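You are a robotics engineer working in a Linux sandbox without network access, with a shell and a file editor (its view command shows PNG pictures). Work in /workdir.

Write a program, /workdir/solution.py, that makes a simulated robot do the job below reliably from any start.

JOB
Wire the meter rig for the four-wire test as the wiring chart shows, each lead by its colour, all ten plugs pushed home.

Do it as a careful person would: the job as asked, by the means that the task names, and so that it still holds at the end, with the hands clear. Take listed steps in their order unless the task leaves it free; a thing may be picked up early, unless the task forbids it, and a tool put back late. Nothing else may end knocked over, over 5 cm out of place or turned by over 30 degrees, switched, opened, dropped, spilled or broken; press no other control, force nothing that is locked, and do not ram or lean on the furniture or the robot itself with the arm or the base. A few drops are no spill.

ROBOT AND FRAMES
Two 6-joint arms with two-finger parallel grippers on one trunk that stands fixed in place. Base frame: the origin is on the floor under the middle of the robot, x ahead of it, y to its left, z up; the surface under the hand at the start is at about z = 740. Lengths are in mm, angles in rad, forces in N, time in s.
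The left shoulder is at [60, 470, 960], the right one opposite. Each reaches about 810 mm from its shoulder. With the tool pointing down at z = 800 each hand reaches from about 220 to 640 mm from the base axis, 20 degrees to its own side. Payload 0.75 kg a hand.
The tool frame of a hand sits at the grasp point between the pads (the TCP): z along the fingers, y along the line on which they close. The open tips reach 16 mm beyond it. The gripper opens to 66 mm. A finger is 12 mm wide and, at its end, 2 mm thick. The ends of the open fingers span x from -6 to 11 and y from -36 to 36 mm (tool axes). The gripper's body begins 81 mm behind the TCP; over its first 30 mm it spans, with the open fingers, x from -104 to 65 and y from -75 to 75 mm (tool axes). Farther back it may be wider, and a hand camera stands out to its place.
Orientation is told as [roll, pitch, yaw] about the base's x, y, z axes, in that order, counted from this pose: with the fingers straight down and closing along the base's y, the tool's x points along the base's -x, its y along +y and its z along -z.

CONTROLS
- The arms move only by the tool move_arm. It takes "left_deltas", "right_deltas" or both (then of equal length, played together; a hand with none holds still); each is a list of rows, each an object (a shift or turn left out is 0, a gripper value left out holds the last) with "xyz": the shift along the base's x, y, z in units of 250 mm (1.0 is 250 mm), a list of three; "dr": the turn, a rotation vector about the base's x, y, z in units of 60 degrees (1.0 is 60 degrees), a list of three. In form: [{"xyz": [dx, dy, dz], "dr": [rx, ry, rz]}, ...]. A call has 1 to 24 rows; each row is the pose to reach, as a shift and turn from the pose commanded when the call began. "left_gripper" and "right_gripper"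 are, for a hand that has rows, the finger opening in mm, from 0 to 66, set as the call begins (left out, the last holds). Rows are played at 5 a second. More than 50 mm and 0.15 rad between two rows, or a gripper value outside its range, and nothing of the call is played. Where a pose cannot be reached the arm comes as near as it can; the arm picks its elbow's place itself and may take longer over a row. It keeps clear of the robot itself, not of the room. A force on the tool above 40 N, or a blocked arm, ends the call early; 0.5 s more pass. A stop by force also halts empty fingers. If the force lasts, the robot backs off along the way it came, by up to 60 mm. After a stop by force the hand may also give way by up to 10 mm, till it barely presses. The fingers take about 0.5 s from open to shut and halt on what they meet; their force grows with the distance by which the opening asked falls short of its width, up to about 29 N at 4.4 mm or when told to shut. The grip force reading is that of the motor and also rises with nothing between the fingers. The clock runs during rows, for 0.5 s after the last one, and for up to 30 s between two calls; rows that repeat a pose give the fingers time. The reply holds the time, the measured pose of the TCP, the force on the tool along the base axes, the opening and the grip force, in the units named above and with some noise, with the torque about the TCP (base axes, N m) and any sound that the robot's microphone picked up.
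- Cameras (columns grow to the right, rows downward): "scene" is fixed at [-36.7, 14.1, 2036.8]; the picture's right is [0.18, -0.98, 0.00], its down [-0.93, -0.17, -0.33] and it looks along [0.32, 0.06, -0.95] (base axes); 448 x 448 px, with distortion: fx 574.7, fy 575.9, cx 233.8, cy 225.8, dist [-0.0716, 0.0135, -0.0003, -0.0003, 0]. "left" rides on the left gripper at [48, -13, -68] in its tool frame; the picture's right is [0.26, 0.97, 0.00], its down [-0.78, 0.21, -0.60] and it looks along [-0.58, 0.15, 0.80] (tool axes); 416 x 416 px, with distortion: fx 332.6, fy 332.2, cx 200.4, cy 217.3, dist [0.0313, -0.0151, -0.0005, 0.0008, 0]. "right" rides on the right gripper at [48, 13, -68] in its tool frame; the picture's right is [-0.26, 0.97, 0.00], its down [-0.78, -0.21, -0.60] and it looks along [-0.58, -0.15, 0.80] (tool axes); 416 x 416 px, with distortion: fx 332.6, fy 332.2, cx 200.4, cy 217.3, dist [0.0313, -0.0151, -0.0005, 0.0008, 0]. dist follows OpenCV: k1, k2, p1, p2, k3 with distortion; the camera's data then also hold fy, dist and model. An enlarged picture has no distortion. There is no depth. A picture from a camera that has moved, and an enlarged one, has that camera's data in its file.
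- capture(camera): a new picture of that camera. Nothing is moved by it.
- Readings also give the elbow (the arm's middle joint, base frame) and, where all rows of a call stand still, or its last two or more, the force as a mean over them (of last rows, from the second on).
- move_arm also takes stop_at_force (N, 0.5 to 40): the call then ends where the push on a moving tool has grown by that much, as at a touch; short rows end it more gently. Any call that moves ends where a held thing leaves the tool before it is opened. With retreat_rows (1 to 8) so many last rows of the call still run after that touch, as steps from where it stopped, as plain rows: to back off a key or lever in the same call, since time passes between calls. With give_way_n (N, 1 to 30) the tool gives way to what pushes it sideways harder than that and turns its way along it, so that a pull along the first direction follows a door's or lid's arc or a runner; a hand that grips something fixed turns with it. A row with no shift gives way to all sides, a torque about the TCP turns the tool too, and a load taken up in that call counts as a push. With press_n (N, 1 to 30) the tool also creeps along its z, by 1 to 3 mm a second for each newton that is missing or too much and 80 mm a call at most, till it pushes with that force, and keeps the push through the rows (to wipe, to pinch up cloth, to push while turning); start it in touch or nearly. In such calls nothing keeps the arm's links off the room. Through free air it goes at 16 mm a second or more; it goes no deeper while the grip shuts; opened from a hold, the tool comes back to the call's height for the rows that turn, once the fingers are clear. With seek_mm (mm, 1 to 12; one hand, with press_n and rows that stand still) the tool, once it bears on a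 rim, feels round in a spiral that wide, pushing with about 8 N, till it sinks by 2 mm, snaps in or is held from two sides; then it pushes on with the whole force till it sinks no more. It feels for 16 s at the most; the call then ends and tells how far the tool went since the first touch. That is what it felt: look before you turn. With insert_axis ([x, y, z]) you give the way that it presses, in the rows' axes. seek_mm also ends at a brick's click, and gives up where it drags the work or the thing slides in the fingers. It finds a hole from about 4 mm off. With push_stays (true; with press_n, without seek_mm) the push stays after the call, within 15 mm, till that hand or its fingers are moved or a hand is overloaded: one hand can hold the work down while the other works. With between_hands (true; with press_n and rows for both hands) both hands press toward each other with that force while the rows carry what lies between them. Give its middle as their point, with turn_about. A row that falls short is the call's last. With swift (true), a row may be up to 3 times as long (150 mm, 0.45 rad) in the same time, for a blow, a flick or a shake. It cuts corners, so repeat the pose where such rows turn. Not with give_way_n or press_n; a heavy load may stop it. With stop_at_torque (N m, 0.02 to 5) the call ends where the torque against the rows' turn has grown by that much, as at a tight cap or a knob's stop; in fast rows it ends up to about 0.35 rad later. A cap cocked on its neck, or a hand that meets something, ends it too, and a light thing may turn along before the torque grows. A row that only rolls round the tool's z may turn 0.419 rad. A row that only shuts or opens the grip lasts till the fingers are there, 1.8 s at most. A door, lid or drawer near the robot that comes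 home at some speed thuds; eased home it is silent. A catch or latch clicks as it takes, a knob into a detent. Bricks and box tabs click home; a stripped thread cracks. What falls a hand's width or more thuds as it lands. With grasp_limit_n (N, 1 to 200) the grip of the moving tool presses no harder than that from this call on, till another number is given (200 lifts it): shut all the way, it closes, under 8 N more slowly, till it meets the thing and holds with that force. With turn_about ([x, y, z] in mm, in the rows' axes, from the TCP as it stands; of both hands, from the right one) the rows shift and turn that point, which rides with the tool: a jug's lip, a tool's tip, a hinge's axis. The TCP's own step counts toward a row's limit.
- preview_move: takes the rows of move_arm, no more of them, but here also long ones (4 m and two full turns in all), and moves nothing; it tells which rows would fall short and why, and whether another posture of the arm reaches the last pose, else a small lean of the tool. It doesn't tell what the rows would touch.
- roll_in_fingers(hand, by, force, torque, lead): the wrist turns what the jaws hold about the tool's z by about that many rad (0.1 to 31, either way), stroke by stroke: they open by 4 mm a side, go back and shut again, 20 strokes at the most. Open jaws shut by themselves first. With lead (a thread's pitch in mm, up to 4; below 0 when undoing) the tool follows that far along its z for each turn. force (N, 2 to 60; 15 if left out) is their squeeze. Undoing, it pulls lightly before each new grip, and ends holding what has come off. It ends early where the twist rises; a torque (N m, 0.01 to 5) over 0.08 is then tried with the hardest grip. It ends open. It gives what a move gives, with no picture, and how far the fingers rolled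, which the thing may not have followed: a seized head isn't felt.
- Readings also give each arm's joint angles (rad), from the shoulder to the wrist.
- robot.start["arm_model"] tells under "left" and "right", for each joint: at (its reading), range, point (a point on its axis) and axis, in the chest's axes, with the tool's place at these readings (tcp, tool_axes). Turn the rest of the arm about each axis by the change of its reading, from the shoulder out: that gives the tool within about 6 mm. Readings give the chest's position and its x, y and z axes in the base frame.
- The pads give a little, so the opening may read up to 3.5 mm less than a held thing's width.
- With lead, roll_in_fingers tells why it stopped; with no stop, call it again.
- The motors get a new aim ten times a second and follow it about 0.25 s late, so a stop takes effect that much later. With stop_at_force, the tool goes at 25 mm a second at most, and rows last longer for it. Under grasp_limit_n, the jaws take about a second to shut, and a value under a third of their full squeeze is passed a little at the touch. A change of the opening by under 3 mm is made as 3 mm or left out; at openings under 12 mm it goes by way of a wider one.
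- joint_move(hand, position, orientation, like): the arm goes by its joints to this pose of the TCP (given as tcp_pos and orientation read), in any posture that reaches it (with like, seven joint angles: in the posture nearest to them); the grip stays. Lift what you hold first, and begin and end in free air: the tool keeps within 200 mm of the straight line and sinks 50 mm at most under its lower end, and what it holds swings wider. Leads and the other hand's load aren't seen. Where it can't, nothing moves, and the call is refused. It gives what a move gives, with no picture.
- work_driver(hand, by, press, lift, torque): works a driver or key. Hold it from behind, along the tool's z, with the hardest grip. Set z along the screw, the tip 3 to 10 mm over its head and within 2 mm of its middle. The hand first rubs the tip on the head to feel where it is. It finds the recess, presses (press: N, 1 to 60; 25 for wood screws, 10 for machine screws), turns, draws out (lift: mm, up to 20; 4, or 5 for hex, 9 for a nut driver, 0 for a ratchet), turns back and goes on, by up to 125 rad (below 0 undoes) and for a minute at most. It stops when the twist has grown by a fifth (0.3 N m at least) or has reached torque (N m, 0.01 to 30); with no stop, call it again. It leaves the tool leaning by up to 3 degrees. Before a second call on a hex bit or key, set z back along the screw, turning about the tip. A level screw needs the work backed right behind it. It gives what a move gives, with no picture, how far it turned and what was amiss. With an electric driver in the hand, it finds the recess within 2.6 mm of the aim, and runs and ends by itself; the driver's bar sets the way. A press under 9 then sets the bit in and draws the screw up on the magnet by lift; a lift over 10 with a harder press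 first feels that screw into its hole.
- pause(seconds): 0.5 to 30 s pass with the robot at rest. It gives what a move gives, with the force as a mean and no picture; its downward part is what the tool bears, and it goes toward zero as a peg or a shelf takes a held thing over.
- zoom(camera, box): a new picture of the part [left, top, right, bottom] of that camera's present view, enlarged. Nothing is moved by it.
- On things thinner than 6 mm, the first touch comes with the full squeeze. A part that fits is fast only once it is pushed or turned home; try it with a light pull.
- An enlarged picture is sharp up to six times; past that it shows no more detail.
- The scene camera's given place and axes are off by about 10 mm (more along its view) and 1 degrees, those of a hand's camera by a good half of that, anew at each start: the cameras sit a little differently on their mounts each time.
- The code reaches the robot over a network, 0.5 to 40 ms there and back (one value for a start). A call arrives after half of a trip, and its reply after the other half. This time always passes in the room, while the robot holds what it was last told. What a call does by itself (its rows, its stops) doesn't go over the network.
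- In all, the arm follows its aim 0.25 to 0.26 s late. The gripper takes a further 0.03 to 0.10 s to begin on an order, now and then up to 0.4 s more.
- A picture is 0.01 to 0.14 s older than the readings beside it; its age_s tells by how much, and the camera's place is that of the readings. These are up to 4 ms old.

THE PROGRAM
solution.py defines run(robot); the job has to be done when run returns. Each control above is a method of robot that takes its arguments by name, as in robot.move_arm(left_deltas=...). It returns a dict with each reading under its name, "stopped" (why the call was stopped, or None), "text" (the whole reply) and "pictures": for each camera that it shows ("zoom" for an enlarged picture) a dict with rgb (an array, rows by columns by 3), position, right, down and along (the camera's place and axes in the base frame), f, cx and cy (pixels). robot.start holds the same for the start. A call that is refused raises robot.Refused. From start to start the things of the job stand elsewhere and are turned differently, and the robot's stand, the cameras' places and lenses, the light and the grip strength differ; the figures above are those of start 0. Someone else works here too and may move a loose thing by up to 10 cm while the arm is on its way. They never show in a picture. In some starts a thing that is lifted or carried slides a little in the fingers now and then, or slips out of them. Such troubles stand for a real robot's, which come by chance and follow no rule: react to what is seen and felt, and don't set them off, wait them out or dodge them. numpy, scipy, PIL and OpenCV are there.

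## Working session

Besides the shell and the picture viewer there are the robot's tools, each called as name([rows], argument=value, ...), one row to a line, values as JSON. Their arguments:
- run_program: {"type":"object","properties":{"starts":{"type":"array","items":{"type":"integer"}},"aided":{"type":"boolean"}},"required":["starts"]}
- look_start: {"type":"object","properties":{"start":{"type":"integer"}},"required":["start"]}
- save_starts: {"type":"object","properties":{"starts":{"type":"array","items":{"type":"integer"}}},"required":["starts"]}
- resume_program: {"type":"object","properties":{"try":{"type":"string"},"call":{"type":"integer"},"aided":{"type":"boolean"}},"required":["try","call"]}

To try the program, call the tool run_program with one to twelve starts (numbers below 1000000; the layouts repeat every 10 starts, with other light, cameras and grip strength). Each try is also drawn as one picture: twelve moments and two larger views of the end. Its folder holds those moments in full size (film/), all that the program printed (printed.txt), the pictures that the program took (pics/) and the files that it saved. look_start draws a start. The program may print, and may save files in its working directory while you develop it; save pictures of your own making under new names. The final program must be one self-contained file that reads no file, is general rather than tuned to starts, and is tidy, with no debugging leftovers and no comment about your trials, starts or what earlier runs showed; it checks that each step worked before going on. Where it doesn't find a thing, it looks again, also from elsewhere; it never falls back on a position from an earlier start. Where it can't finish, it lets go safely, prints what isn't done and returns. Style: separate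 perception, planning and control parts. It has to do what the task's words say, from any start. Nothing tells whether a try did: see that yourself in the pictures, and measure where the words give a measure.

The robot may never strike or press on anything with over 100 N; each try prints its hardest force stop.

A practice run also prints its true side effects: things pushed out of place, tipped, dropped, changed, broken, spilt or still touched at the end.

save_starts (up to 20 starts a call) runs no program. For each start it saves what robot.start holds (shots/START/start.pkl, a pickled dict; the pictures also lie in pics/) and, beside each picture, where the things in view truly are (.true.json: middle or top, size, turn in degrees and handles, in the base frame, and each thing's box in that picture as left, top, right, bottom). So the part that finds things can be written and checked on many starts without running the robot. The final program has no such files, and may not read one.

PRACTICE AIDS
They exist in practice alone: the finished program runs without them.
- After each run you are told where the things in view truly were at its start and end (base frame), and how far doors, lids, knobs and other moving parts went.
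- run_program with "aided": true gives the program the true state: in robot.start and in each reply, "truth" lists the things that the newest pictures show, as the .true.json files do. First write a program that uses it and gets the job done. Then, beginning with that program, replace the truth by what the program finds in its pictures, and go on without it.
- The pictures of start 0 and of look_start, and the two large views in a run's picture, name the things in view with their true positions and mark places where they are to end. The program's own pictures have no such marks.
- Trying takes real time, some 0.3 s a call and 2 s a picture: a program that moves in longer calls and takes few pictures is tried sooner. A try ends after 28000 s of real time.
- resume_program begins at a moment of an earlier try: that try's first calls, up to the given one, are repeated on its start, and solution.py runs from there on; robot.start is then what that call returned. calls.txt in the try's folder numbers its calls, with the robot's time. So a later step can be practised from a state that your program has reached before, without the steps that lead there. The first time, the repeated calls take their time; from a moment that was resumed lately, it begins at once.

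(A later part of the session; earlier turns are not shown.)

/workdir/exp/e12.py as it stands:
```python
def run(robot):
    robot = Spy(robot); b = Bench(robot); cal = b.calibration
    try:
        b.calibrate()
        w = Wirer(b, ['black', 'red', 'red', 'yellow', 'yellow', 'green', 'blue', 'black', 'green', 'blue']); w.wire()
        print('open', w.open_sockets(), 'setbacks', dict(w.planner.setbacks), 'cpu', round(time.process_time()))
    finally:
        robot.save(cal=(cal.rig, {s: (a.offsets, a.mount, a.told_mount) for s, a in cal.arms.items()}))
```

```bash
cd /workdir && cat build.sh && wc -l src/* exp/spy.py exp/e12.py solution.py
```

```text
#!/bin/bash
# usage: build.sh [extra files appended after src]
cd /workdir
python3 - "$@" <<'P'
import glob,sys
parts=[open(f).read().strip('\n') for f in sorted(glob.glob('src/*.py'))+sys.argv[1:]]
open('solution.py','w').write('\n\n\n'.join(parts)+'\n')
P
python3 -c "import ast;ast.parse(open('/workdir/solution.py').read())" && wc -l solution.py
    39 src/00_head.py
   126 src/10_geometry.py
   165 src/20_edges.py
   146 src/22_models.py
    93 src/24_rig.py
   141 src/30_calibration.py
   228 src/40_mat.py
   222 src/45_plan.py
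   162 src/50_hand.py
   148 src/60_bench.py
   244 src/70_work.py
    25 exp/spy.py
     8 exp/e12.py
  1771 solution.py
  3518 total
```

run_program(starts=[4], aided=true)

```text
start 4: the program ran to its end; ended at 1030 s after 1137 calls; force stops 0; side effects: none; picture: runs/017_start4/film.png
truly, at the start (base frame, mm): black patch lead middle [286.0, 156.0, 742.0]; black plug middle [400.0, 178.0, 746.0], turned -94.0 degrees; black plug middle [412.0, 136.0, 746.0], turned -94.0 degrees; red patch lead middle [287.0, -59.0, 742.0]; red plug middle [403.0, -12.0, 746.0], turned -83.0 degrees; red plug middle [411.0, -76.0, 746.0], turned -83.0 degrees; yellow patch lead middle [382.0, -253.0, 742.0]; yellow plug middle [488.0, -185.0, 746.0], turned -72.0 degrees; yellow plug middle [508.0, -246.0, 746.0], turned -72.0 degrees; green patch lead middle [351.0, 254.0, 742.0]; green plug middle [467.0, 300.0, 746.0], turned -81.0 degrees; green plug middle [476.0, 237.0, 746.0], turned -88.0 degrees; blue patch lead middle [361.0, 30.0, 742.0]; blue plug middle [481.0, 67.0, 746.0], turned -88.0 degrees; blue plug middle [483.0, 3.0, 746.0], turned -88.0 degrees; steel bridge middle [355.0, -485.0, 745.0], turned -86.0 degrees
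truly, at the end (base frame, mm): black patch lead middle [431.0, 101.0, 767.0]; black plug middle [502.0, 265.0, 774.0], turned 91.0 degrees; black plug middle [502.0, -59.0, 774.0], turned 90.0 degrees; red patch lead middle [383.0, 196.0, 755.0]; red plug middle [502.0, 225.0, 774.0], turned -90.0 degrees; red plug middle [502.0, 163.0, 774.0], turned -90.0 degrees; yellow patch lead middle [383.0, 99.0, 761.0]; yellow plug middle [502.0, 61.0, 774.0], turned 89.0 degrees; yellow plug middle [502.0, 123.0, 774.0], turned 90.0 degrees; green patch lead middle [395.0, -39.0, 772.0]; green plug middle [502.0, -121.0, 774.0], turned -90.0 degrees; green plug middle [502.0, 21.0, 774.0], turned 90.0 degrees; blue patch lead middle [397.0, -59.0, 756.0]; blue plug middle [502.0, -19.0, 774.0], turned -90.0 degrees; blue plug middle [502.0, -161.0, 774.0], turned -90.0 degrees; steel bridge middle [355.0, -485.0, 745.0], turned -86.0 degrees
open [] setbacks {} cpu 81
```

```bash
cd /workdir && cat src/00_head.py src/10_geometry.py src/45_plan.py
```

```text
"""Wire the meter rig for the four-wire test with five patch leads.

Lengths are in mm and angles in rad; a pose is a 4 x 4 matrix in the base frame.
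A plug's frame sits on the front of its body with x along the pin. The rig's frame
sits mid-way along the row of sockets with x into them, y to the left and z up.
"""

from collections import Counter, namedtuple
from itertools import permutations, product

import cv2
import numpy as np
from scipy.optimize import least_squares
from scipy.spatial import ConvexHull
from scipy.spatial.transform import Rotation

SIDES = {"left": 1.0, "right": -1.0}
FINGERS_DOWN = np.diag([-1.0, 1.0, -1.0])
ELBOW_STRAIGHT = 0.21
WIDEST_HEADING = 1.95
PICTURE_SIZE = 416
EDGES_PER_CLUE = 6.0
TABLE_Z = 740.0
STAND_EDGE, STAND_TOP = 190.0, 835.0

# A finger's end in the tool frame.
TIP_Z, TIP_FRONT, TIP_REAR, TIP_THICKNESS = 15.1, -1.3, 8.7, 1.7
FINGERTIP = np.array([(TIP_FRONT + TIP_REAR) / 2, 0.0, TIP_Z])
WIDE_GAP, PICK_GAP = 66.0, 22.0

# The plugs.
BODY_LENGTH, BODY_HALF, PIN_LENGTH, PLUG_LENGTH = 32.0, 6.0, 16.5, 42.0
CORD_LENGTH = 390.0

# The rig: its sockets from left to right, and the heights of its top and foot over them.
SOCKET_Y = (213.0, 173.0, 111.0, 71.0, 9.0, -31.0, -71.0, -111.0, -173.0, -213.0)
RED_SOCKETS = (1, 2, 4, 5, 8)
RIG_TOP, RIG_FOOT, RIG_DEPTH, RIG_HALF = 22.0, -34.0, 110.0, 241.0
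SOCKET_Z = TABLE_Z - RIG_FOOT
# ======================================================================
# Geometry
# ======================================================================

X, Y, Z = np.eye(3)
POSE_SCALE = np.array([1.0, 1.0, 1.0, 0.005, 0.005, 0.005])


def turn(rotvec):
    """Rotation matrix of a rotation vector."""
    return cv2.Rodrigues(np.asarray(rotvec, float))[0]


def pose_of(rotation=np.eye(3), position=(0.0, 0.0, 0.0)):
    pose = np.eye(4)
    pose[:3, :3], pose[:3, 3] = rotation, position
    return pose


def step_pose(step):
    """Pose of a six-vector: shift, then rotation vector."""
    return pose_of(turn(step[3:6]), step[:3])


def pose_step(pose):
    """Six-vector of a pose; the inverse of step_pose."""
    return np.r_[pose[:3, 3], Rotation.from_matrix(pose[:3, :3]).as_rotvec()]


def inverse(pose):
    return pose_of(pose[:3, :3].T, -pose[:3, :3].T @ pose[:3, 3])


def apply(pose, points):
    return np.asarray(points, float) @ pose[:3, :3].T + pose[:3, 3]


def shifted(pose, shift):
    """The pose moved along the base axes."""
    return pose_of(pose[:3, :3], pose[:3, 3] + np.asarray(shift, float))


def along(pose, distance):
    """The pose moved along its own x."""
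    return shifted(pose, distance * pose[:3, 0])


def flat_pose(x, y, z, heading):
    return pose_of(turn(heading * Z), (x, y, z))


def heading_of(pose):
    return np.arctan2(pose[1, 0], pose[0, 0])


def pose_gap(start, end):
    """Shift and turn, both in base axes, that take one pose to another."""
    return np.r_[end[:3, 3] - start[:3, 3], Rotation.from_matrix(end[:3, :3] @ start[:3, :3].T).as_rotvec()]


def blend(start, end, share):
    gap = pose_gap(start, end) * share
    return pose_of(turn(gap[3:]) @ start[:3, :3], start[:3, 3] + gap[:3])


def unit(vectors):
    vectors = np.asarray(vectors, float)
    return vectors / np.maximum(np.linalg.norm(vectors, axis=-1, keepdims=True), 1e-12)


def tool_rotation(heading=0.0, pitch=0.0, roll=0.0):
    """Fingers down, leaned forward by pitch, rolled about the heading, then headed."""
    return turn(heading * Z) @ turn(roll * X) @ turn(-pitch * Y) @ FINGERS_DOWN


def tool_heading(tool):
    return np.arctan2(-tool[0, 1], tool[1, 1])


class Kinematics:
    """The six joints of one arm, as the robot describes them."""

    MOVING = [0, 1, 3, 4, 5, 6]
    EASY = np.array([0.5, 0.2, 1.4, 0.0, 1.4, 0.5])
    STIFFNESS = 1000.0 * np.array([95.0, 330.0, 340.0, 90.0, 150.0, 50.0])
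    LEVER = np.array([1.0, 1.0, 1.0, 200.0, 200.0, 200.0])

    def __init__(self, start, side):
        model = start["arm_model"][side]
        chest = pose_of(position=np.round(start["chest position"]))
        self.rest = np.array(model["at"])[self.MOVING]
        self.points = apply(chest, model["point"])[self.MOVING]
        self.axes = unit(np.array(model["axis"])[self.MOVING])
        self.low, self.high = np.array(model["range"])[self.MOVING].T
        self.low[2] = ELBOW_STRAIGHT
        self.tool = chest @ pose_of(Rotation.from_matrix(np.transpose(model["tool_axes"])).as_matrix(), model["tcp"])

    def chain(self, angles):
        """Tool pose, and the joints' points and axes, at these angles."""
        link, points, axes = np.eye(4), [], []
        for point, axis, angle in zip(self.points, self.axes, angles - self.rest):
            points.append(link[:3, :3] @ point + link[:3, 3])
            axes.append(link[:3, :3] @ axis)
            rotation = turn(axis * angle)
            link = link @ pose_of(rotation, point - rotation @ point)
        return link @ self.tool, np.array(points), np.array(axes)

    def forward(self, angles):
        return self.chain(angles)[0]

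    def jacobian(self, angles):
        tool, points, axes = self.chain(angles)
        return tool, np.vstack([np.cross(axes, tool[:3, 3] - points).T, axes.T])

    def solve(self, pose, guess):
        """Angles nearest the guess that give the pose, and the miss in mm."""
        angles, miss = np.array(guess, float), np.inf
        for _ in range(40):
            tool, jacobian = self.jacobian(angles)
            error, jacobian = pose_gap(tool, pose) * self.LEVER, jacobian * self.LEVER[:, None]
            last, miss = miss, np.linalg.norm(error)
            if miss < 0.01 or abs(last - miss) < 1e-3 * miss:
                break
            step = np.linalg.solve(jacobian.T @ jacobian + np.eye(6), jacobian.T @ error)
            angles = np.clip(angles + step * min(1.0, 0.4 / np.abs(step).max()), self.low, self.high)
        return angles, miss
# ======================================================================
# Planning
# ======================================================================

Grasp = namedtuple("Grasp", "pitch roll pinch backwards")
Step = namedtuple("Step", "plug socket side receiver keep_clear", defaults=((),))
PLAIN_GRASP = Grasp(np.radians(15.0), 0.0, -19.0, False)


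def tool_on_plug(grasp):
    """The tool's pose in the frame of the plug, with the fingertips clear of the mat."""
    rotation = tool_rotation(np.pi * grasp.backwards, grasp.pitch, grasp.roll)
    dip = 5.0 * abs(np.sin(grasp.pitch)) + (PICK_GAP / 2 + TIP_THICKNESS) * abs(np.sin(grasp.roll))
    return pose_of(rotation, (grasp.pinch, 0.0, max(-1.6, 1.0 + dip - BODY_HALF)) - rotation @ FINGERTIP)


def hand_points(gap):
    """Points on the fingers and on the gripper's body, in the tool frame."""
    fingers = [finger_corners(gap, sign, height)[4:] for sign in (1, -1) for height in np.arange(0.0, 96.0, 4.0)]
    middles = [(corners[:2] + corners[2:]) / 2 for corners in fingers]
    body = np.array(list(product(np.linspace(-104, 65, 7), np.linspace(-75, 75, 7), (-81.0,))))
    return np.vstack(fingers + middles + [body, box_corners((35, -30, -90), (75, 30, -55))])


def box_distance(points, low, high):
    beyond = np.maximum(np.subtract(low, points), np.subtract(points, high))
    return np.linalg.norm(np.maximum(beyond, 0.0), axis=-1) + np.minimum(beyond.max(-1), 0.0)


class Planner:
    """Chooses what to do next and how, from the wiring and the plugs that are in sockets."""

    HOVER, NEAREST_X = 70.0, 325.0
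    EASY_BEND, LEAST_BEND = 1.1, 0.7

    def __init__(self, calibration, wiring, seated):
        self.calibration, self.wiring, self.seated = calibration, wiring, seated
        self.setbacks, self.asides, self.last_colour = Counter(), Counter(), None

    def failures(self, colour):
        return sum(self.setbacks[colour, side] for side in SIDES)

    def sockets(self, colour):
        return [socket for socket, wanted in enumerate(self.wiring) if wanted == colour]

    def bend(self, side, tool):
        return self.calibration.arms[side].bend(tool)

    def clearance(self, tool, gap, but=None):
        """The distance from the hand to the stand, the rig, its lugs and the plugs in it."""
        points = apply(tool, hand_points(gap))
        boxes = [(RIG_BOX.min(0), RIG_BOX.max(0)),
                 ((42.0, -RIG_HALF - 22.0, RIG_FOOT), (68.0, RIG_HALF + 22.0, RIG_FOOT + 5.0))]
        boxes += [((-PLUG_LENGTH, SOCKET_Y[socket] - 7.5, -7.5), (0.0, SOCKET_Y[socket] + 7.5, 7.5))
                  for socket in self.seated if socket != but]
        on_rig = apply(inverse(self.calibration.rig), points)
        return min(box_distance(points, (-999, -999, 0), (STAND_EDGE, 999, STAND_TOP)).min(),
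                   *(box_distance(on_rig, *box).min() for box in boxes))

    def lies_before(self, plug, socket, depth=58.0, width=40.0):
        """Whether a loose plug lies so near a socket that a plug in it would be in the way."""
        ahead, aside, _ = apply(inverse(self.calibration.socket(socket)), middle_of(plug))
        return ahead > -depth and abs(aside) < width

    def grasp(self, side, plug, view=None):
        """The best way for that hand to take a loose plug, and its cost; None if there is none."""
        pinches = np.array([-19.0, -16.0, -22.0, -13.0, -25.0])
        costs = 0.15 * np.abs(pinches - np.roll(pinches, -self.failures(plug.colour))[0])
        if view:
            swept = np.array(list(product(np.arange(-6, 7, 1.5), (-13, -11, -9, 9, 11, 13), (4.0,))))
            costs += 25.0 * view.clutter(apply(plug.pose, swept + np.outer(pinches, X)[:, None])).mean(1)
        best = None
        for (pitch, pitch_cost), roll, backwards in product(((15, 0), (22, 1), (30, 3), (3, 3)), (0, -12, 12, -24, 24),
                                                            (False, True)):
            for pinch, cost in zip(pinches, costs + pitch_cost + roll ** 2 / 40.0 + 20.0 * backwards):
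                if best and cost >= best[1]:
                    continue
                grasp = Grasp(np.radians(pitch), np.radians(roll), pinch, backwards)
                tool = plug.pose @ tool_on_plug(grasp)
                bend = self.bend(side, shifted(tool, self.HOVER * Z))
                if bend < self.LEAST_BEND:
                    break
                cost += 10.0 * max(0.0, self.EASY_BEND - bend)
                if (not best or cost < best[1]) and all(self.clearance(shifted(tool, up * Z), PICK_GAP) > 2.5
                                                        for up in (0.0, 15.0, 30.0)):
                    best = grasp, cost
        return best

    def hover(self, side, plug, grasp, orbit):
        """A pose behind and over a grasp, swung round the plug, from which the camera shows all of it."""
        tool, middle = plug.pose @ tool_on_plug(grasp), middle_of(plug)
        back = (15.0 + 65.0 * grasp.pitch) * turn(tool_heading(tool) * Z)[:, 0]
        for share, up in product((1.0, -1.0, 0.6, -0.6, 0.0), self.HOVER + np.array([-8.0, 12.0, 32.0])):
            swing = flat_pose(*middle, -SIDES[side] * orbit * share) @ pose_of(position=-middle)
            pose = swing @ shifted(tool, up * Z - back)
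            if self.bend(side, pose) >= self.LEAST_BEND and self.clearance(pose, WIDE_GAP) > 12.0:
                return pose
        return shifted(tool, self.HOVER * Z)

    def seat(self, side, socket, held):
        """The plug's pose in the socket, rolled so that the arm reaches it with ease; None if it cannot."""
        for roll in (0, 10, 20, 28):
            seat = self.calibration.socket(socket) @ pose_of(turn(-SIDES[side] * np.radians(roll) * X))
            tool = seat @ inverse(held)
            if self.bend(side, tool) >= (1.3 if roll < 28 else self.EASY_BEND):
                return seat if self.clearance(tool, BODY_HALF * 2, but=socket) > 1.0 else None
        return None

    def servers(self, socket):
        """The hands that can push a plug into a socket, the nearer one first."""
        held = inverse(tool_on_plug(PLAIN_GRASP))
        sides = sorted(SIDES, key=lambda side: -SIDES[side] * self.calibration.socket(socket)[1, 3])
        return sides[:1] + [side for side in sides[1:] if self.seat(side, socket, held) is not None]

    def taker(self, plug, servers=tuple(SIDES)):
        """The hand that had best take a loose plug, favouring those that can plug it in; None if neither can."""
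        options = [(found[1] + 8.0 * (side not in servers) + 2.0 * (side != servers[0])
                    + 4.0 * self.setbacks[plug.colour, side], side)
                   for side, found in ((side, self.grasp(side, plug)) for side in SIDES) if found]
        return min(options)[1] if options else None

    def covered(self, colours, points, margin=25.0):
        """Which points lie where the cords of these leads will hang."""
        ahead, aside, _ = np.moveaxis(apply(inverse(self.calibration.rig), points), -1, 0)
        covered = np.zeros(aside.shape, bool)
        for colour in colours:
            left, right = (SOCKET_Y[socket] for socket in self.sockets(colour))
            depth = PLUG_LENGTH + 0.35 * np.sqrt(CORD_LENGTH ** 2 - (left - right) ** 2)
            covered |= (ahead > -depth - 0.5 * margin) & (aside < left + margin) & (aside > right - margin)
        return covered

    def way_out(self, plug, colours):
        """How far a loose plug has to be moved to be clear of the cords of these leads."""
        shifts = np.multiply.outer(np.arange(0.0, 600.0, 20.0), [Y, -Y, -X])
        points = apply(plug.pose, np.outer([0.0, -PLUG_LENGTH], X)) + shifts[:, :, None]
        clear = ~self.covered(colours, points).any(-1) & (points[..., 0].min(-1) > self.NEAREST_X - PLUG_LENGTH)
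        return 20.0 * np.argmax(clear.any(-1))

    def order(self, loose):
        """The order of the unfinished leads in which the fewest loose plugs end up under a cord."""
        colours = sorted({plug.colour for plug in loose})
        urgency = {colour: 400.0 * any(socket in self.seated for socket in self.sockets(colour))
                   + 200.0 * (colour == self.last_colour) + 5.0 * self.asides[colour] - 120.0 * self.failures(colour)
                   for colour in colours}
        costs = {}

        def clearing(colour, earlier):
            if (colour, earlier) not in costs:
                ways = [self.way_out(plug, earlier) for plug in loose if plug.colour == colour]
                costs[colour, earlier] = sum(way + 100.0 * (way > 0) for way in ways)
            return costs[colour, earlier]

        return min(permutations(colours), key=lambda order: sum(
            clearing(colour, frozenset(order[:place])) + min(place, 1 + 0.1 * place) * urgency[colour]
            for place, colour in enumerate(order)))

    def pairs(self, colour, loose):
        """The loose plugs of a lead with their sockets, the one nearer the middle first."""
        sockets = [socket for socket in self.sockets(colour) if socket not in self.seated]
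        plugs = sorted([plug for plug in loose if plug.colour == colour], key=lambda plug: -plug.score)
        if len(sockets) == 1 or len(plugs) == 1:
            return [(plug, min(sockets, key=lambda socket: abs(self.calibration.socket(socket)[1, 3] - plug.pose[1, 3])))
                    for plug in plugs]
        pairs = zip(sorted(plugs[:2], key=lambda plug: -plug.pose[1, 3]), sockets)
        return sorted(pairs, key=lambda pair: abs(pair[0].pose[1, 3]))

    def step_aside(self, plug, keep_clear):
        """The step that moves a loose plug out of the way; None if that has been tried enough."""
        side = self.taker(plug) if self.asides[plug.colour] < 5 else None
        if side:
            self.asides[plug.colour] += 1
            return Step(plug, None, side, side, keep_clear)
        return None

    def next_step(self, loose):
        """The most promising step; None if no loose plug is wanted and within reach."""
        sure = [plug for plug in loose if plug.score >= 0.7]
        for plugs in (sure, loose):
            order = self.order(plugs)
            for colour in order:
                for plug, socket in self.pairs(colour, plugs):
                    servers = self.servers(socket)
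                    side = self.taker(plug, servers)
                    if not side:
                        continue
                    self.last_colour = colour
                    for other in sorted(sure, key=lambda other: -abs(other.pose[1, 3])):
                        if other.colour == colour:
                            blocks = other is not plug and side in servers and self.lies_before(other, socket)
                        else:
                            blocks = self.way_out(other, [colour]) > 0
                        aside = blocks and self.step_aside(other, {colour, *order[:order.index(other.colour)]})
                        if aside:
                            return aside
                    return Step(plug, socket if side in servers else None, side, servers[0])
        return None

    def resting_place(self, step, held, tool, loose, views):
        """A free place at which this hand can lay its plug down and the receiver can take it."""
        places = np.array([flat_pose(x, y, self.calibration.mat_z(x, y) + BODY_HALF, heading)
                           for x in np.arange(self.NEAREST_X, self.calibration.rig[0, 3] - 69.0, 12.0)
                           for y in np.arange(-348.0, 450.0, 12.0) for heading in np.radians((0, -35, 35, -70, 70))])
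        footprint = np.array(list(product(np.arange(-44.0, 13.0, 3.0), np.arange(-15.0, 16.0, 3.0), (0.0,))))
        points = footprint @ places[:, :3, :3].transpose(0, 2, 1) + places[:, None, :3, 3]
        costs = 600.0 * np.max([view.clutter(points) for view in views], axis=0).mean(1)
        costs += 0.3 * np.linalg.norm(places[:, :2, 3] - tool[:2, 3], axis=1) + 100.0 * np.abs(places[:, 1, 0])
        costs += 500.0 * self.covered(step.keep_clear, points, 35.0).any(1)
        costs += 1.2 * np.maximum(0.0, 45.0 - SIDES[step.receiver] * places[:, 1, 3]) * (step.receiver != step.side)
        for other in loose:
            if other is not step.plug:
                costs += 300.0 * (np.linalg.norm(points - middle_of(other), axis=-1).min(1) < 25.0)
        for socket in set(self.sockets(step.plug.colour)) & set(self.seated):
            rear = apply(self.calibration.socket(socket), -PLUG_LENGTH * X)
            costs += 10.0 * np.maximum(0.0, np.linalg.norm(points[:, 0] - rear, axis=1) - 0.82 * CORD_LENGTH)
        for place, roll in product(places[np.argsort(costs)], np.radians((0.0, 10.0, 20.0))):
            rolled = shifted(place, 9.0 * roll * Z) @ pose_of(turn(-SIDES[step.side] * roll * X))
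            laying = rolled @ inverse(held)
            if (abs(tool_heading(laying) - tool_heading(tool)) < 2.1 and self.bend(step.side, laying) >= 0.9
                    and self.bend(step.receiver, place @ tool_on_plug(PLAIN_GRASP)) >= 0.9
                    and self.clearance(laying, PICK_GAP) > 5.0):
                return rolled
        return None
```

```bash
cd /workdir && cat src/50_hand.py src/60_bench.py
```

```text
# ======================================================================
# Control: one hand
# ======================================================================


class Trouble(Exception):
    """A step did not work."""


class Hand:
    """Moves one hand to true poses, leading each joint by the lag of its friction."""

    ROW_TURN, ROWS = 0.11, 24
    LAG = np.array([0.001, 0.0125, 0.005, 0.002, 0.002, 0.002])

    def __init__(self, robot, side, model):
        self.robot, self.side, self.model = robot, side, model
        self.heard = ""
        self.read(robot.start)
        self.aim = self.angles.copy()

    def read(self, reply):
        self.reported = reported_tool(reply, self.side)
        rounded = np.array(reply[f"{self.side}_joint angles"])[Kinematics.MOVING]
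        self.angles = self.model.kinematics.solve(self.reported, rounded)[0]
        self.gap = reply[f"{self.side}_finger_gap"]
        self.force = np.array(reply[f"{self.side}_ft_force"])
        self.heard += str(reply.get("heard") or "")
        debug_set(self, reply)

    def has_heard(self, sound):
        """Whether that sound was heard since this was last asked."""
        heard, self.heard = sound in self.heard, self.heard.replace(sound, "")
        return heard

    @property
    def pose(self):
        return self.model.tool(self.angles)

    def look(self, box=(0, 0, PICTURE_SIZE, PICTURE_SIZE)):
        """A picture of that part of the hand camera's view."""
        data = self.robot.zoom(camera=self.side, box=[int(edge) for edge in box])["pictures"]["zoom"]
        return HandPicture(data, self.model, self.angles, self.gap)

    @property
    def holds_plug(self):
        return 7.5 <= self.gap <= 13.3

    def look_closely(self, size=PICTURE_SIZE // 2):
        """The whole view in four enlarged parts."""
        return [self.look((left, top, left + size, top + size))
                for left, top in product((0, PICTURE_SIZE - size), repeat=2)]

    def look_at(self, points):
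        """An enlarged picture of these points."""
        lens = self.robot.start["pictures"][self.side]
        local = apply(inverse(self.pose @ self.model.mount), points)
        pixels = local[:, :2] / np.maximum(local[:, 2:], 1.0) * lens["f"] + (lens["cx"], lens["cy"])
        pixels = np.clip(pixels, 0, PICTURE_SIZE)
        size = np.clip(np.ptp(pixels, axis=0).max(), PICTURE_SIZE // 5, PICTURE_SIZE).round()
        corner = np.clip((pixels.min(0) + pixels.max(0) - size) / 2, 0, PICTURE_SIZE - size).round()
        return self.look(np.r_[corner, corner + size])

    def send(self, steps, gap=None, **options):
        """Play rows of shift and turn; returns why the call was stopped, if it was."""
        options[f"{self.side}_deltas"] = [{"xyz": (step[:3] / 250.0).tolist(), "dr": (step[3:] * 3 / np.pi).tolist()}
                                          for step in steps]
        if gap is not None:
            options[f"{self.side}_gripper"] = float(gap)
        reply = self.robot.move_arm(**options)
        self.read(reply)
        if reply["stopped"]:
            self.relax()
        return reply["stopped"]

    def path(self, poses, pace):
        """Joint angles along straight lines through the poses, slowing down toward the last."""
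        path, start = [self.angles], self.pose
        for end in poses:
            gap = pose_gap(start, end)
            count = int(np.ceil(max(np.linalg.norm(gap[:3]) / pace, np.linalg.norm(gap[3:]) / self.ROW_TURN, 1e-6)))
            shares = np.arange(1, count + 1) / count
            if end is poses[-1] and count > 1:
                shares = np.r_[shares[:-1], 1.0 - 0.3 / count, 1.0]
            for share in shares:
                angles, miss = self.model.solve(blend(start, end, share), path[-1])
                if miss > 1.0:
                    raise Trouble(f"the {self.side} arm cannot reach {end[:3, 3].round()}")
                path.append(angles)
            start = end

    def move(self, *poses, pace=30.0, hold=0, gap=None):
        """Go through the poses in free air."""
        path = self.path(poses, pace)
        slack, aims = np.clip(self.aim - self.angles, -self.LAG, self.LAG), []
        for before, angles in zip(path, path[1:]):
            slack = np.clip(slack + 10.0 * (angles - before), -self.LAG, self.LAG)
            aims.append(angles + slack)
        aims += aims[-1:] * hold
        for first in range(0, len(aims), self.ROWS):
            chunk = aims[first:first + self.ROWS]
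            stopped = self.send([pose_gap(self.model.tool(self.aim), self.model.tool(aim)) for aim in chunk], gap)
            if stopped:
                raise Trouble(f"the {self.side} arm was stopped: {stopped}")
            self.aim = chunk[-1]
        self.aim = self.angles + slack

    def travel(self, pose, gap=None):
        """Go to a far pose, turning the wrist the way that stays within its range."""
        first, last = tool_heading(self.pose), tool_heading(pose)
        middle = pose_of(tool_rotation((first + last) / 2, 0.2), blend(self.pose, pose, 0.5)[:3, 3])
        route = (middle, pose) if abs(last - first) > 2.0 else (pose,)
        self.move(*route, pace=40.0, hold=1, gap=gap)

    def point_jacobian(self, point, angles):
        """How a point of the tool frame shifts and turns with each joint."""
        tool, jacobian = self.model.kinematics.jacobian(angles + self.model.offsets)
        return np.vstack([jacobian[:3] + np.cross(jacobian[3:].T, tool[:3, :3] @ point).T, jacobian[3:]])

    def compliance(self, point, pose):
        """How far a point of the tool frame shifts and turns for each newton along the base axes, at a tool pose."""
        jacobian = self.point_jacobian(point, self.model.solve(pose, self.angles)[0])
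        return jacobian / Kinematics.STIFFNESS @ jacobian[:3].T

    def slide(self, shift, point=(0.0, 0.0, 0.0), pace=10.0, hold=0, gap=None):
        """Shift a point of the tool frame in free air. Rows that do not turn are played more exactly."""
        jacobian = self.point_jacobian(point, self.angles)
        to_joints, to_point = np.linalg.inv(jacobian)[:, :3], jacobian[:3]
        start, command = self.aim - self.angles, np.array(shift, float)
        for _ in range(60):
            slack = np.clip(start + to_joints @ command, -self.LAG, self.LAG)
            command += 0.7 * (shift - to_point @ (start + to_joints @ command - slack))
        count = min(int(np.linalg.norm(shift) / pace) + 1, self.ROWS - hold)
        shares = np.r_[np.arange(1, count + 1) / count, np.ones(hold)]
        stopped = self.send([np.r_[command - (1.0 - share) * np.asarray(shift), np.zeros(3)] for share in shares], gap)
        if stopped:
            raise Trouble(f"the {self.side} arm was stopped: {stopped}")
        self.aim = self.angles + slack

    def press(self, shift, rows=1):
        """Shift the command while the hand is in touch with something; returns why it was stopped, if it was."""
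        aim = self.model.solve(shifted(self.model.tool(self.aim), shift), self.aim)[0]
        stopped = self.send([np.r_[shift, np.zeros(3)] * (row + 1) / rows for row in range(rows)])
        if not stopped:
            self.aim = aim
        return stopped

    def relax(self):
        """Take the pose that the hand is in as its command."""
        self.aim = self.angles.copy()

    def grip(self, gap, rows=3):
        self.send([np.zeros(6)] * rows, gap)

    def bring(self, point, place, within, tries=3):
        """Slide a point of the tool frame to a place; returns what is left of the way."""
        for attempt in range(tries + 1):
            way = place - apply(self.pose, point)
            if np.linalg.norm(way) < within or attempt == tries:
                return way
            self.slide(way, point)
# ======================================================================
# Control: looking round the bench
# ======================================================================


def side_pose(side, x, y, z, heading=0.0, pitch=0.0, roll=0.0):
    """A tool pose given in degrees for the left hand, mirrored for the right one."""
    sign = SIDES[side]
    return pose_of(tool_rotation(*np.radians([sign * heading, pitch, -sign * roll])), (x, sign * y, z))


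class Bench:
    """Both hands, and what their cameras have found out."""

    LOOKOUT = (405, 330, 1060, -95, -15)
    OTHER_VIEWS = ((400, 70, 950, -8, 0), (300, 110, 960, -8, -12), (330, 330, 980, -8, -12), (440, 310, 960, -8, -8))
    FINGER_VIEWS = ((400, 330, 980, 17, 35), (400, 380, 1020, 35, 50), (380, 330, 900, 0, -15))
    SEARCH_VIEWS = ((330, 70, 950, -12, 17), (350, 160, 920, -9, 14), (380, 280, 950, -30, 14))
    RIG_VIEWS = ((-90, 150, 90, 0, 15, 0), (-50, 190, 55, -20, 25, 0), (-40, 110, 110, 20, 5, 0),
                 (-130, 60, 60, -25, 20, 0), (-45, 30, 55, 0, 25, 20), (-45, -40, 55, 0, 25, 30),
                 (-140, -20, 70, 10, 30, 5), (-45, 100, 50, 0, 15, 25), (-65, 180, 50, 0, 15, 0))
    SOCKET_VIEWS = ((-45, 10, 60, 0, 12, 10), (-70, 30, 65, -15, 15, 10), (-35, 0, 75, 10, 10, 20))
    HOME_WITHIN = 3.5

    def __init__(self, robot):
        self.calibration = Calibration(robot.start)
        self.hands = {side: Hand(robot, side, self.calibration.arms[side]) for side in SIDES}
        self.seated, self.loose, self.views = {}, [], []

    def park(self, hand):
        hand.travel(side_pose(hand.side, *self.LOOKOUT), gap=WIDE_GAP)

    def calibrate(self):
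        for hand in self.hands.values():
            self.see_fingers(hand)
        for hand in self.hands.values():
            self.search_rig(hand)
            self.see_rig(hand)
            self.park(hand)

    def see_fingers(self, hand):
        for view in self.FINGER_VIEWS:
            hand.move(side_pose(hand.side, *view), gap=WIDE_GAP, hold=1)
            fit = fit_fingers(hand.look(), hand.look_closely(), hand.gap, hand.model.mount)
            debug('fingers', hand.side, fit and (fit.found, fit.share))
            if fit:
                return self.calibration.add_fingers(hand.side, fit)
        raise Trouble(f"the {hand.side} camera does not show its fingers")

    def search_rig(self, hand):
        for view in self.SEARCH_VIEWS:
            hand.move(side_pose(hand.side, *view), hold=2)
            details = hand.look_closely()
            fit = find_rig(hand.look(), details)
            debug('search', hand.side, fit and (fit.found, fit.share))
            if fit:
                self.calibration.add_sighting(hand.side, details[0], fit)
                return self.calibration.solve()
        raise Trouble(f"the {hand.side} camera does not find the rig")

    def see_rig(self, hand):
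        """Sight the rig from many postures, which tells the joints' offsets."""
        calibration = self.calibration
        for view in self.RIG_VIEWS:
            pose = shifted(calibration.rig @ side_pose(hand.side, *view), -0.7 * calibration.rig[1, 3] * Y)
            angles, miss = hand.model.solve(pose, hand.angles)
            if miss > 0.1 or angles[2] < 0.7:
                debug('skip', view)
                continue
            hand.move(pose, hold=2)
            details = hand.look_closely()
            hand.model.note_mount(hand.reported, details[0].told)
            fit = fit_rig(details, calibration.rig, 7.0) or fit_rig(details, calibration.rig, 16.0)
            debug(' view', fit and (fit.found, round(fit.share, 2)))
            if fit:
                calibration.add_sighting(hand.side, details[0], fit)
                misses = calibration.solve()
        debug('misses', misses, 'offsets', np.degrees(hand.model.offsets), 'rig', pose_step(calibration.rig) * [1, 1, 1, 57.3, 57.3, 57.3])

    def mat_view(self, picture, *bounds):
        solids = [Solid(apply(self.calibration.rig, RIG_BOX))]
        solids += [Solid(apply(plug.pose, np.vstack([PLUG_BODY.corners, PLUG_RELIEF.corners])))
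                   for plug in self.seated.values()]
        return MatView(picture, self.calibration, solids, *bounds)

    def possible(self, plugs):
        """The plugs without those that would lie inside the rig."""
        into = inverse(self.calibration.rig)
        return [plug for plug in plugs
                if box_distance(apply(into @ plug.pose, 0.5 * PLUG_TIP), RIG_BOX.min(0), RIG_BOX.max(0)) > -3.0]

    def survey(self, colours):
        """Find the loose plugs from both lookouts."""
        self.views = [self.mat_view(picture) for hand in self.hands.values() for picture in hand.look_closely(244)]
        self.loose = self.possible(distinct([plug for view in self.views for plug in view.plugs(colours)]))

    def search(self, colours):
        """Look for more loose plugs from other places."""
        for hand in self.hands.values():
            for view in self.OTHER_VIEWS:
                hand.travel(side_pose(hand.side, *view))
                self.loose = self.possible(distinct(self.loose + self.mat_view(hand.look()).plugs(colours)))
            self.park(hand)

    def look_again(self, hand, plug):
        """A close look at a loose plug: the plug as it seems to lie now, if it is seen, and the view of it."""
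        middle = middle_of(plug)
        for picture in (lambda: hand.look_at(middle + box_corners((-50, -50, 0), (50, 50, 12))), hand.look):
            view = self.mat_view(picture(), middle[:2] - 150.0, middle[:2] + 150.0)
            near = [seen for seen in self.possible(view.plugs([plug.colour], 0.5))
                    if np.linalg.norm(middle_of(seen) - middle) < (70.0 if seen.score > 0.65 else 15.0)]
            if near:
                return min(near, key=lambda seen: np.linalg.norm(middle_of(seen) - middle)), view
        return None, None

    def see_held(self, hand, colour, held):
        """The pose of the plug in the tool frame."""
        if not hand.holds_plug:
            raise Trouble(f"the {colour} plug is not in the fingers")
        return fit_held_plug(hand.look_at(apply(hand.pose @ held, PLUG_BOX)), colour, held, hand.gap)

    def see_socket(self, hand, socket, colour):
        """Note the plug that the hand's camera sees in a socket; returns whether it sees one."""
        seat = self.calibration.socket(socket)
        plug = fit_seated_plug(hand.look_at(apply(seat, PLUG_BOX * 1.2)), colour, seat)
        if plug:
            self.seated[socket] = plug
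        return plug is not None

    def inspect(self, wiring):
        """Look at every socket that should hold a plug, from a second place if need be."""
        for hand in self.hands.values():
            sign = SIDES[hand.side]
            own = [socket for socket in self.seated if sign * self.calibration.socket(socket)[1, 3] > 0]
            for socket in sorted(own, key=lambda socket: sign * socket):
                seat, seen = self.calibration.socket(socket), False
                for view in self.SOCKET_VIEWS:
                    hand.travel(seat @ side_pose(hand.side, *view), gap=WIDE_GAP)
                    seen |= self.see_socket(hand, socket, wiring[socket])
                    if seen and self.is_home(socket):
                        break
                if not seen:
                    del self.seated[socket]
            self.park(hand)

    def is_home(self, socket):
        plug = self.seated.get(socket)
        return bool(plug) and apply(inverse(self.calibration.socket(socket)), plug.pose[:3, 3])[0] > -self.HOME_WITHIN
```

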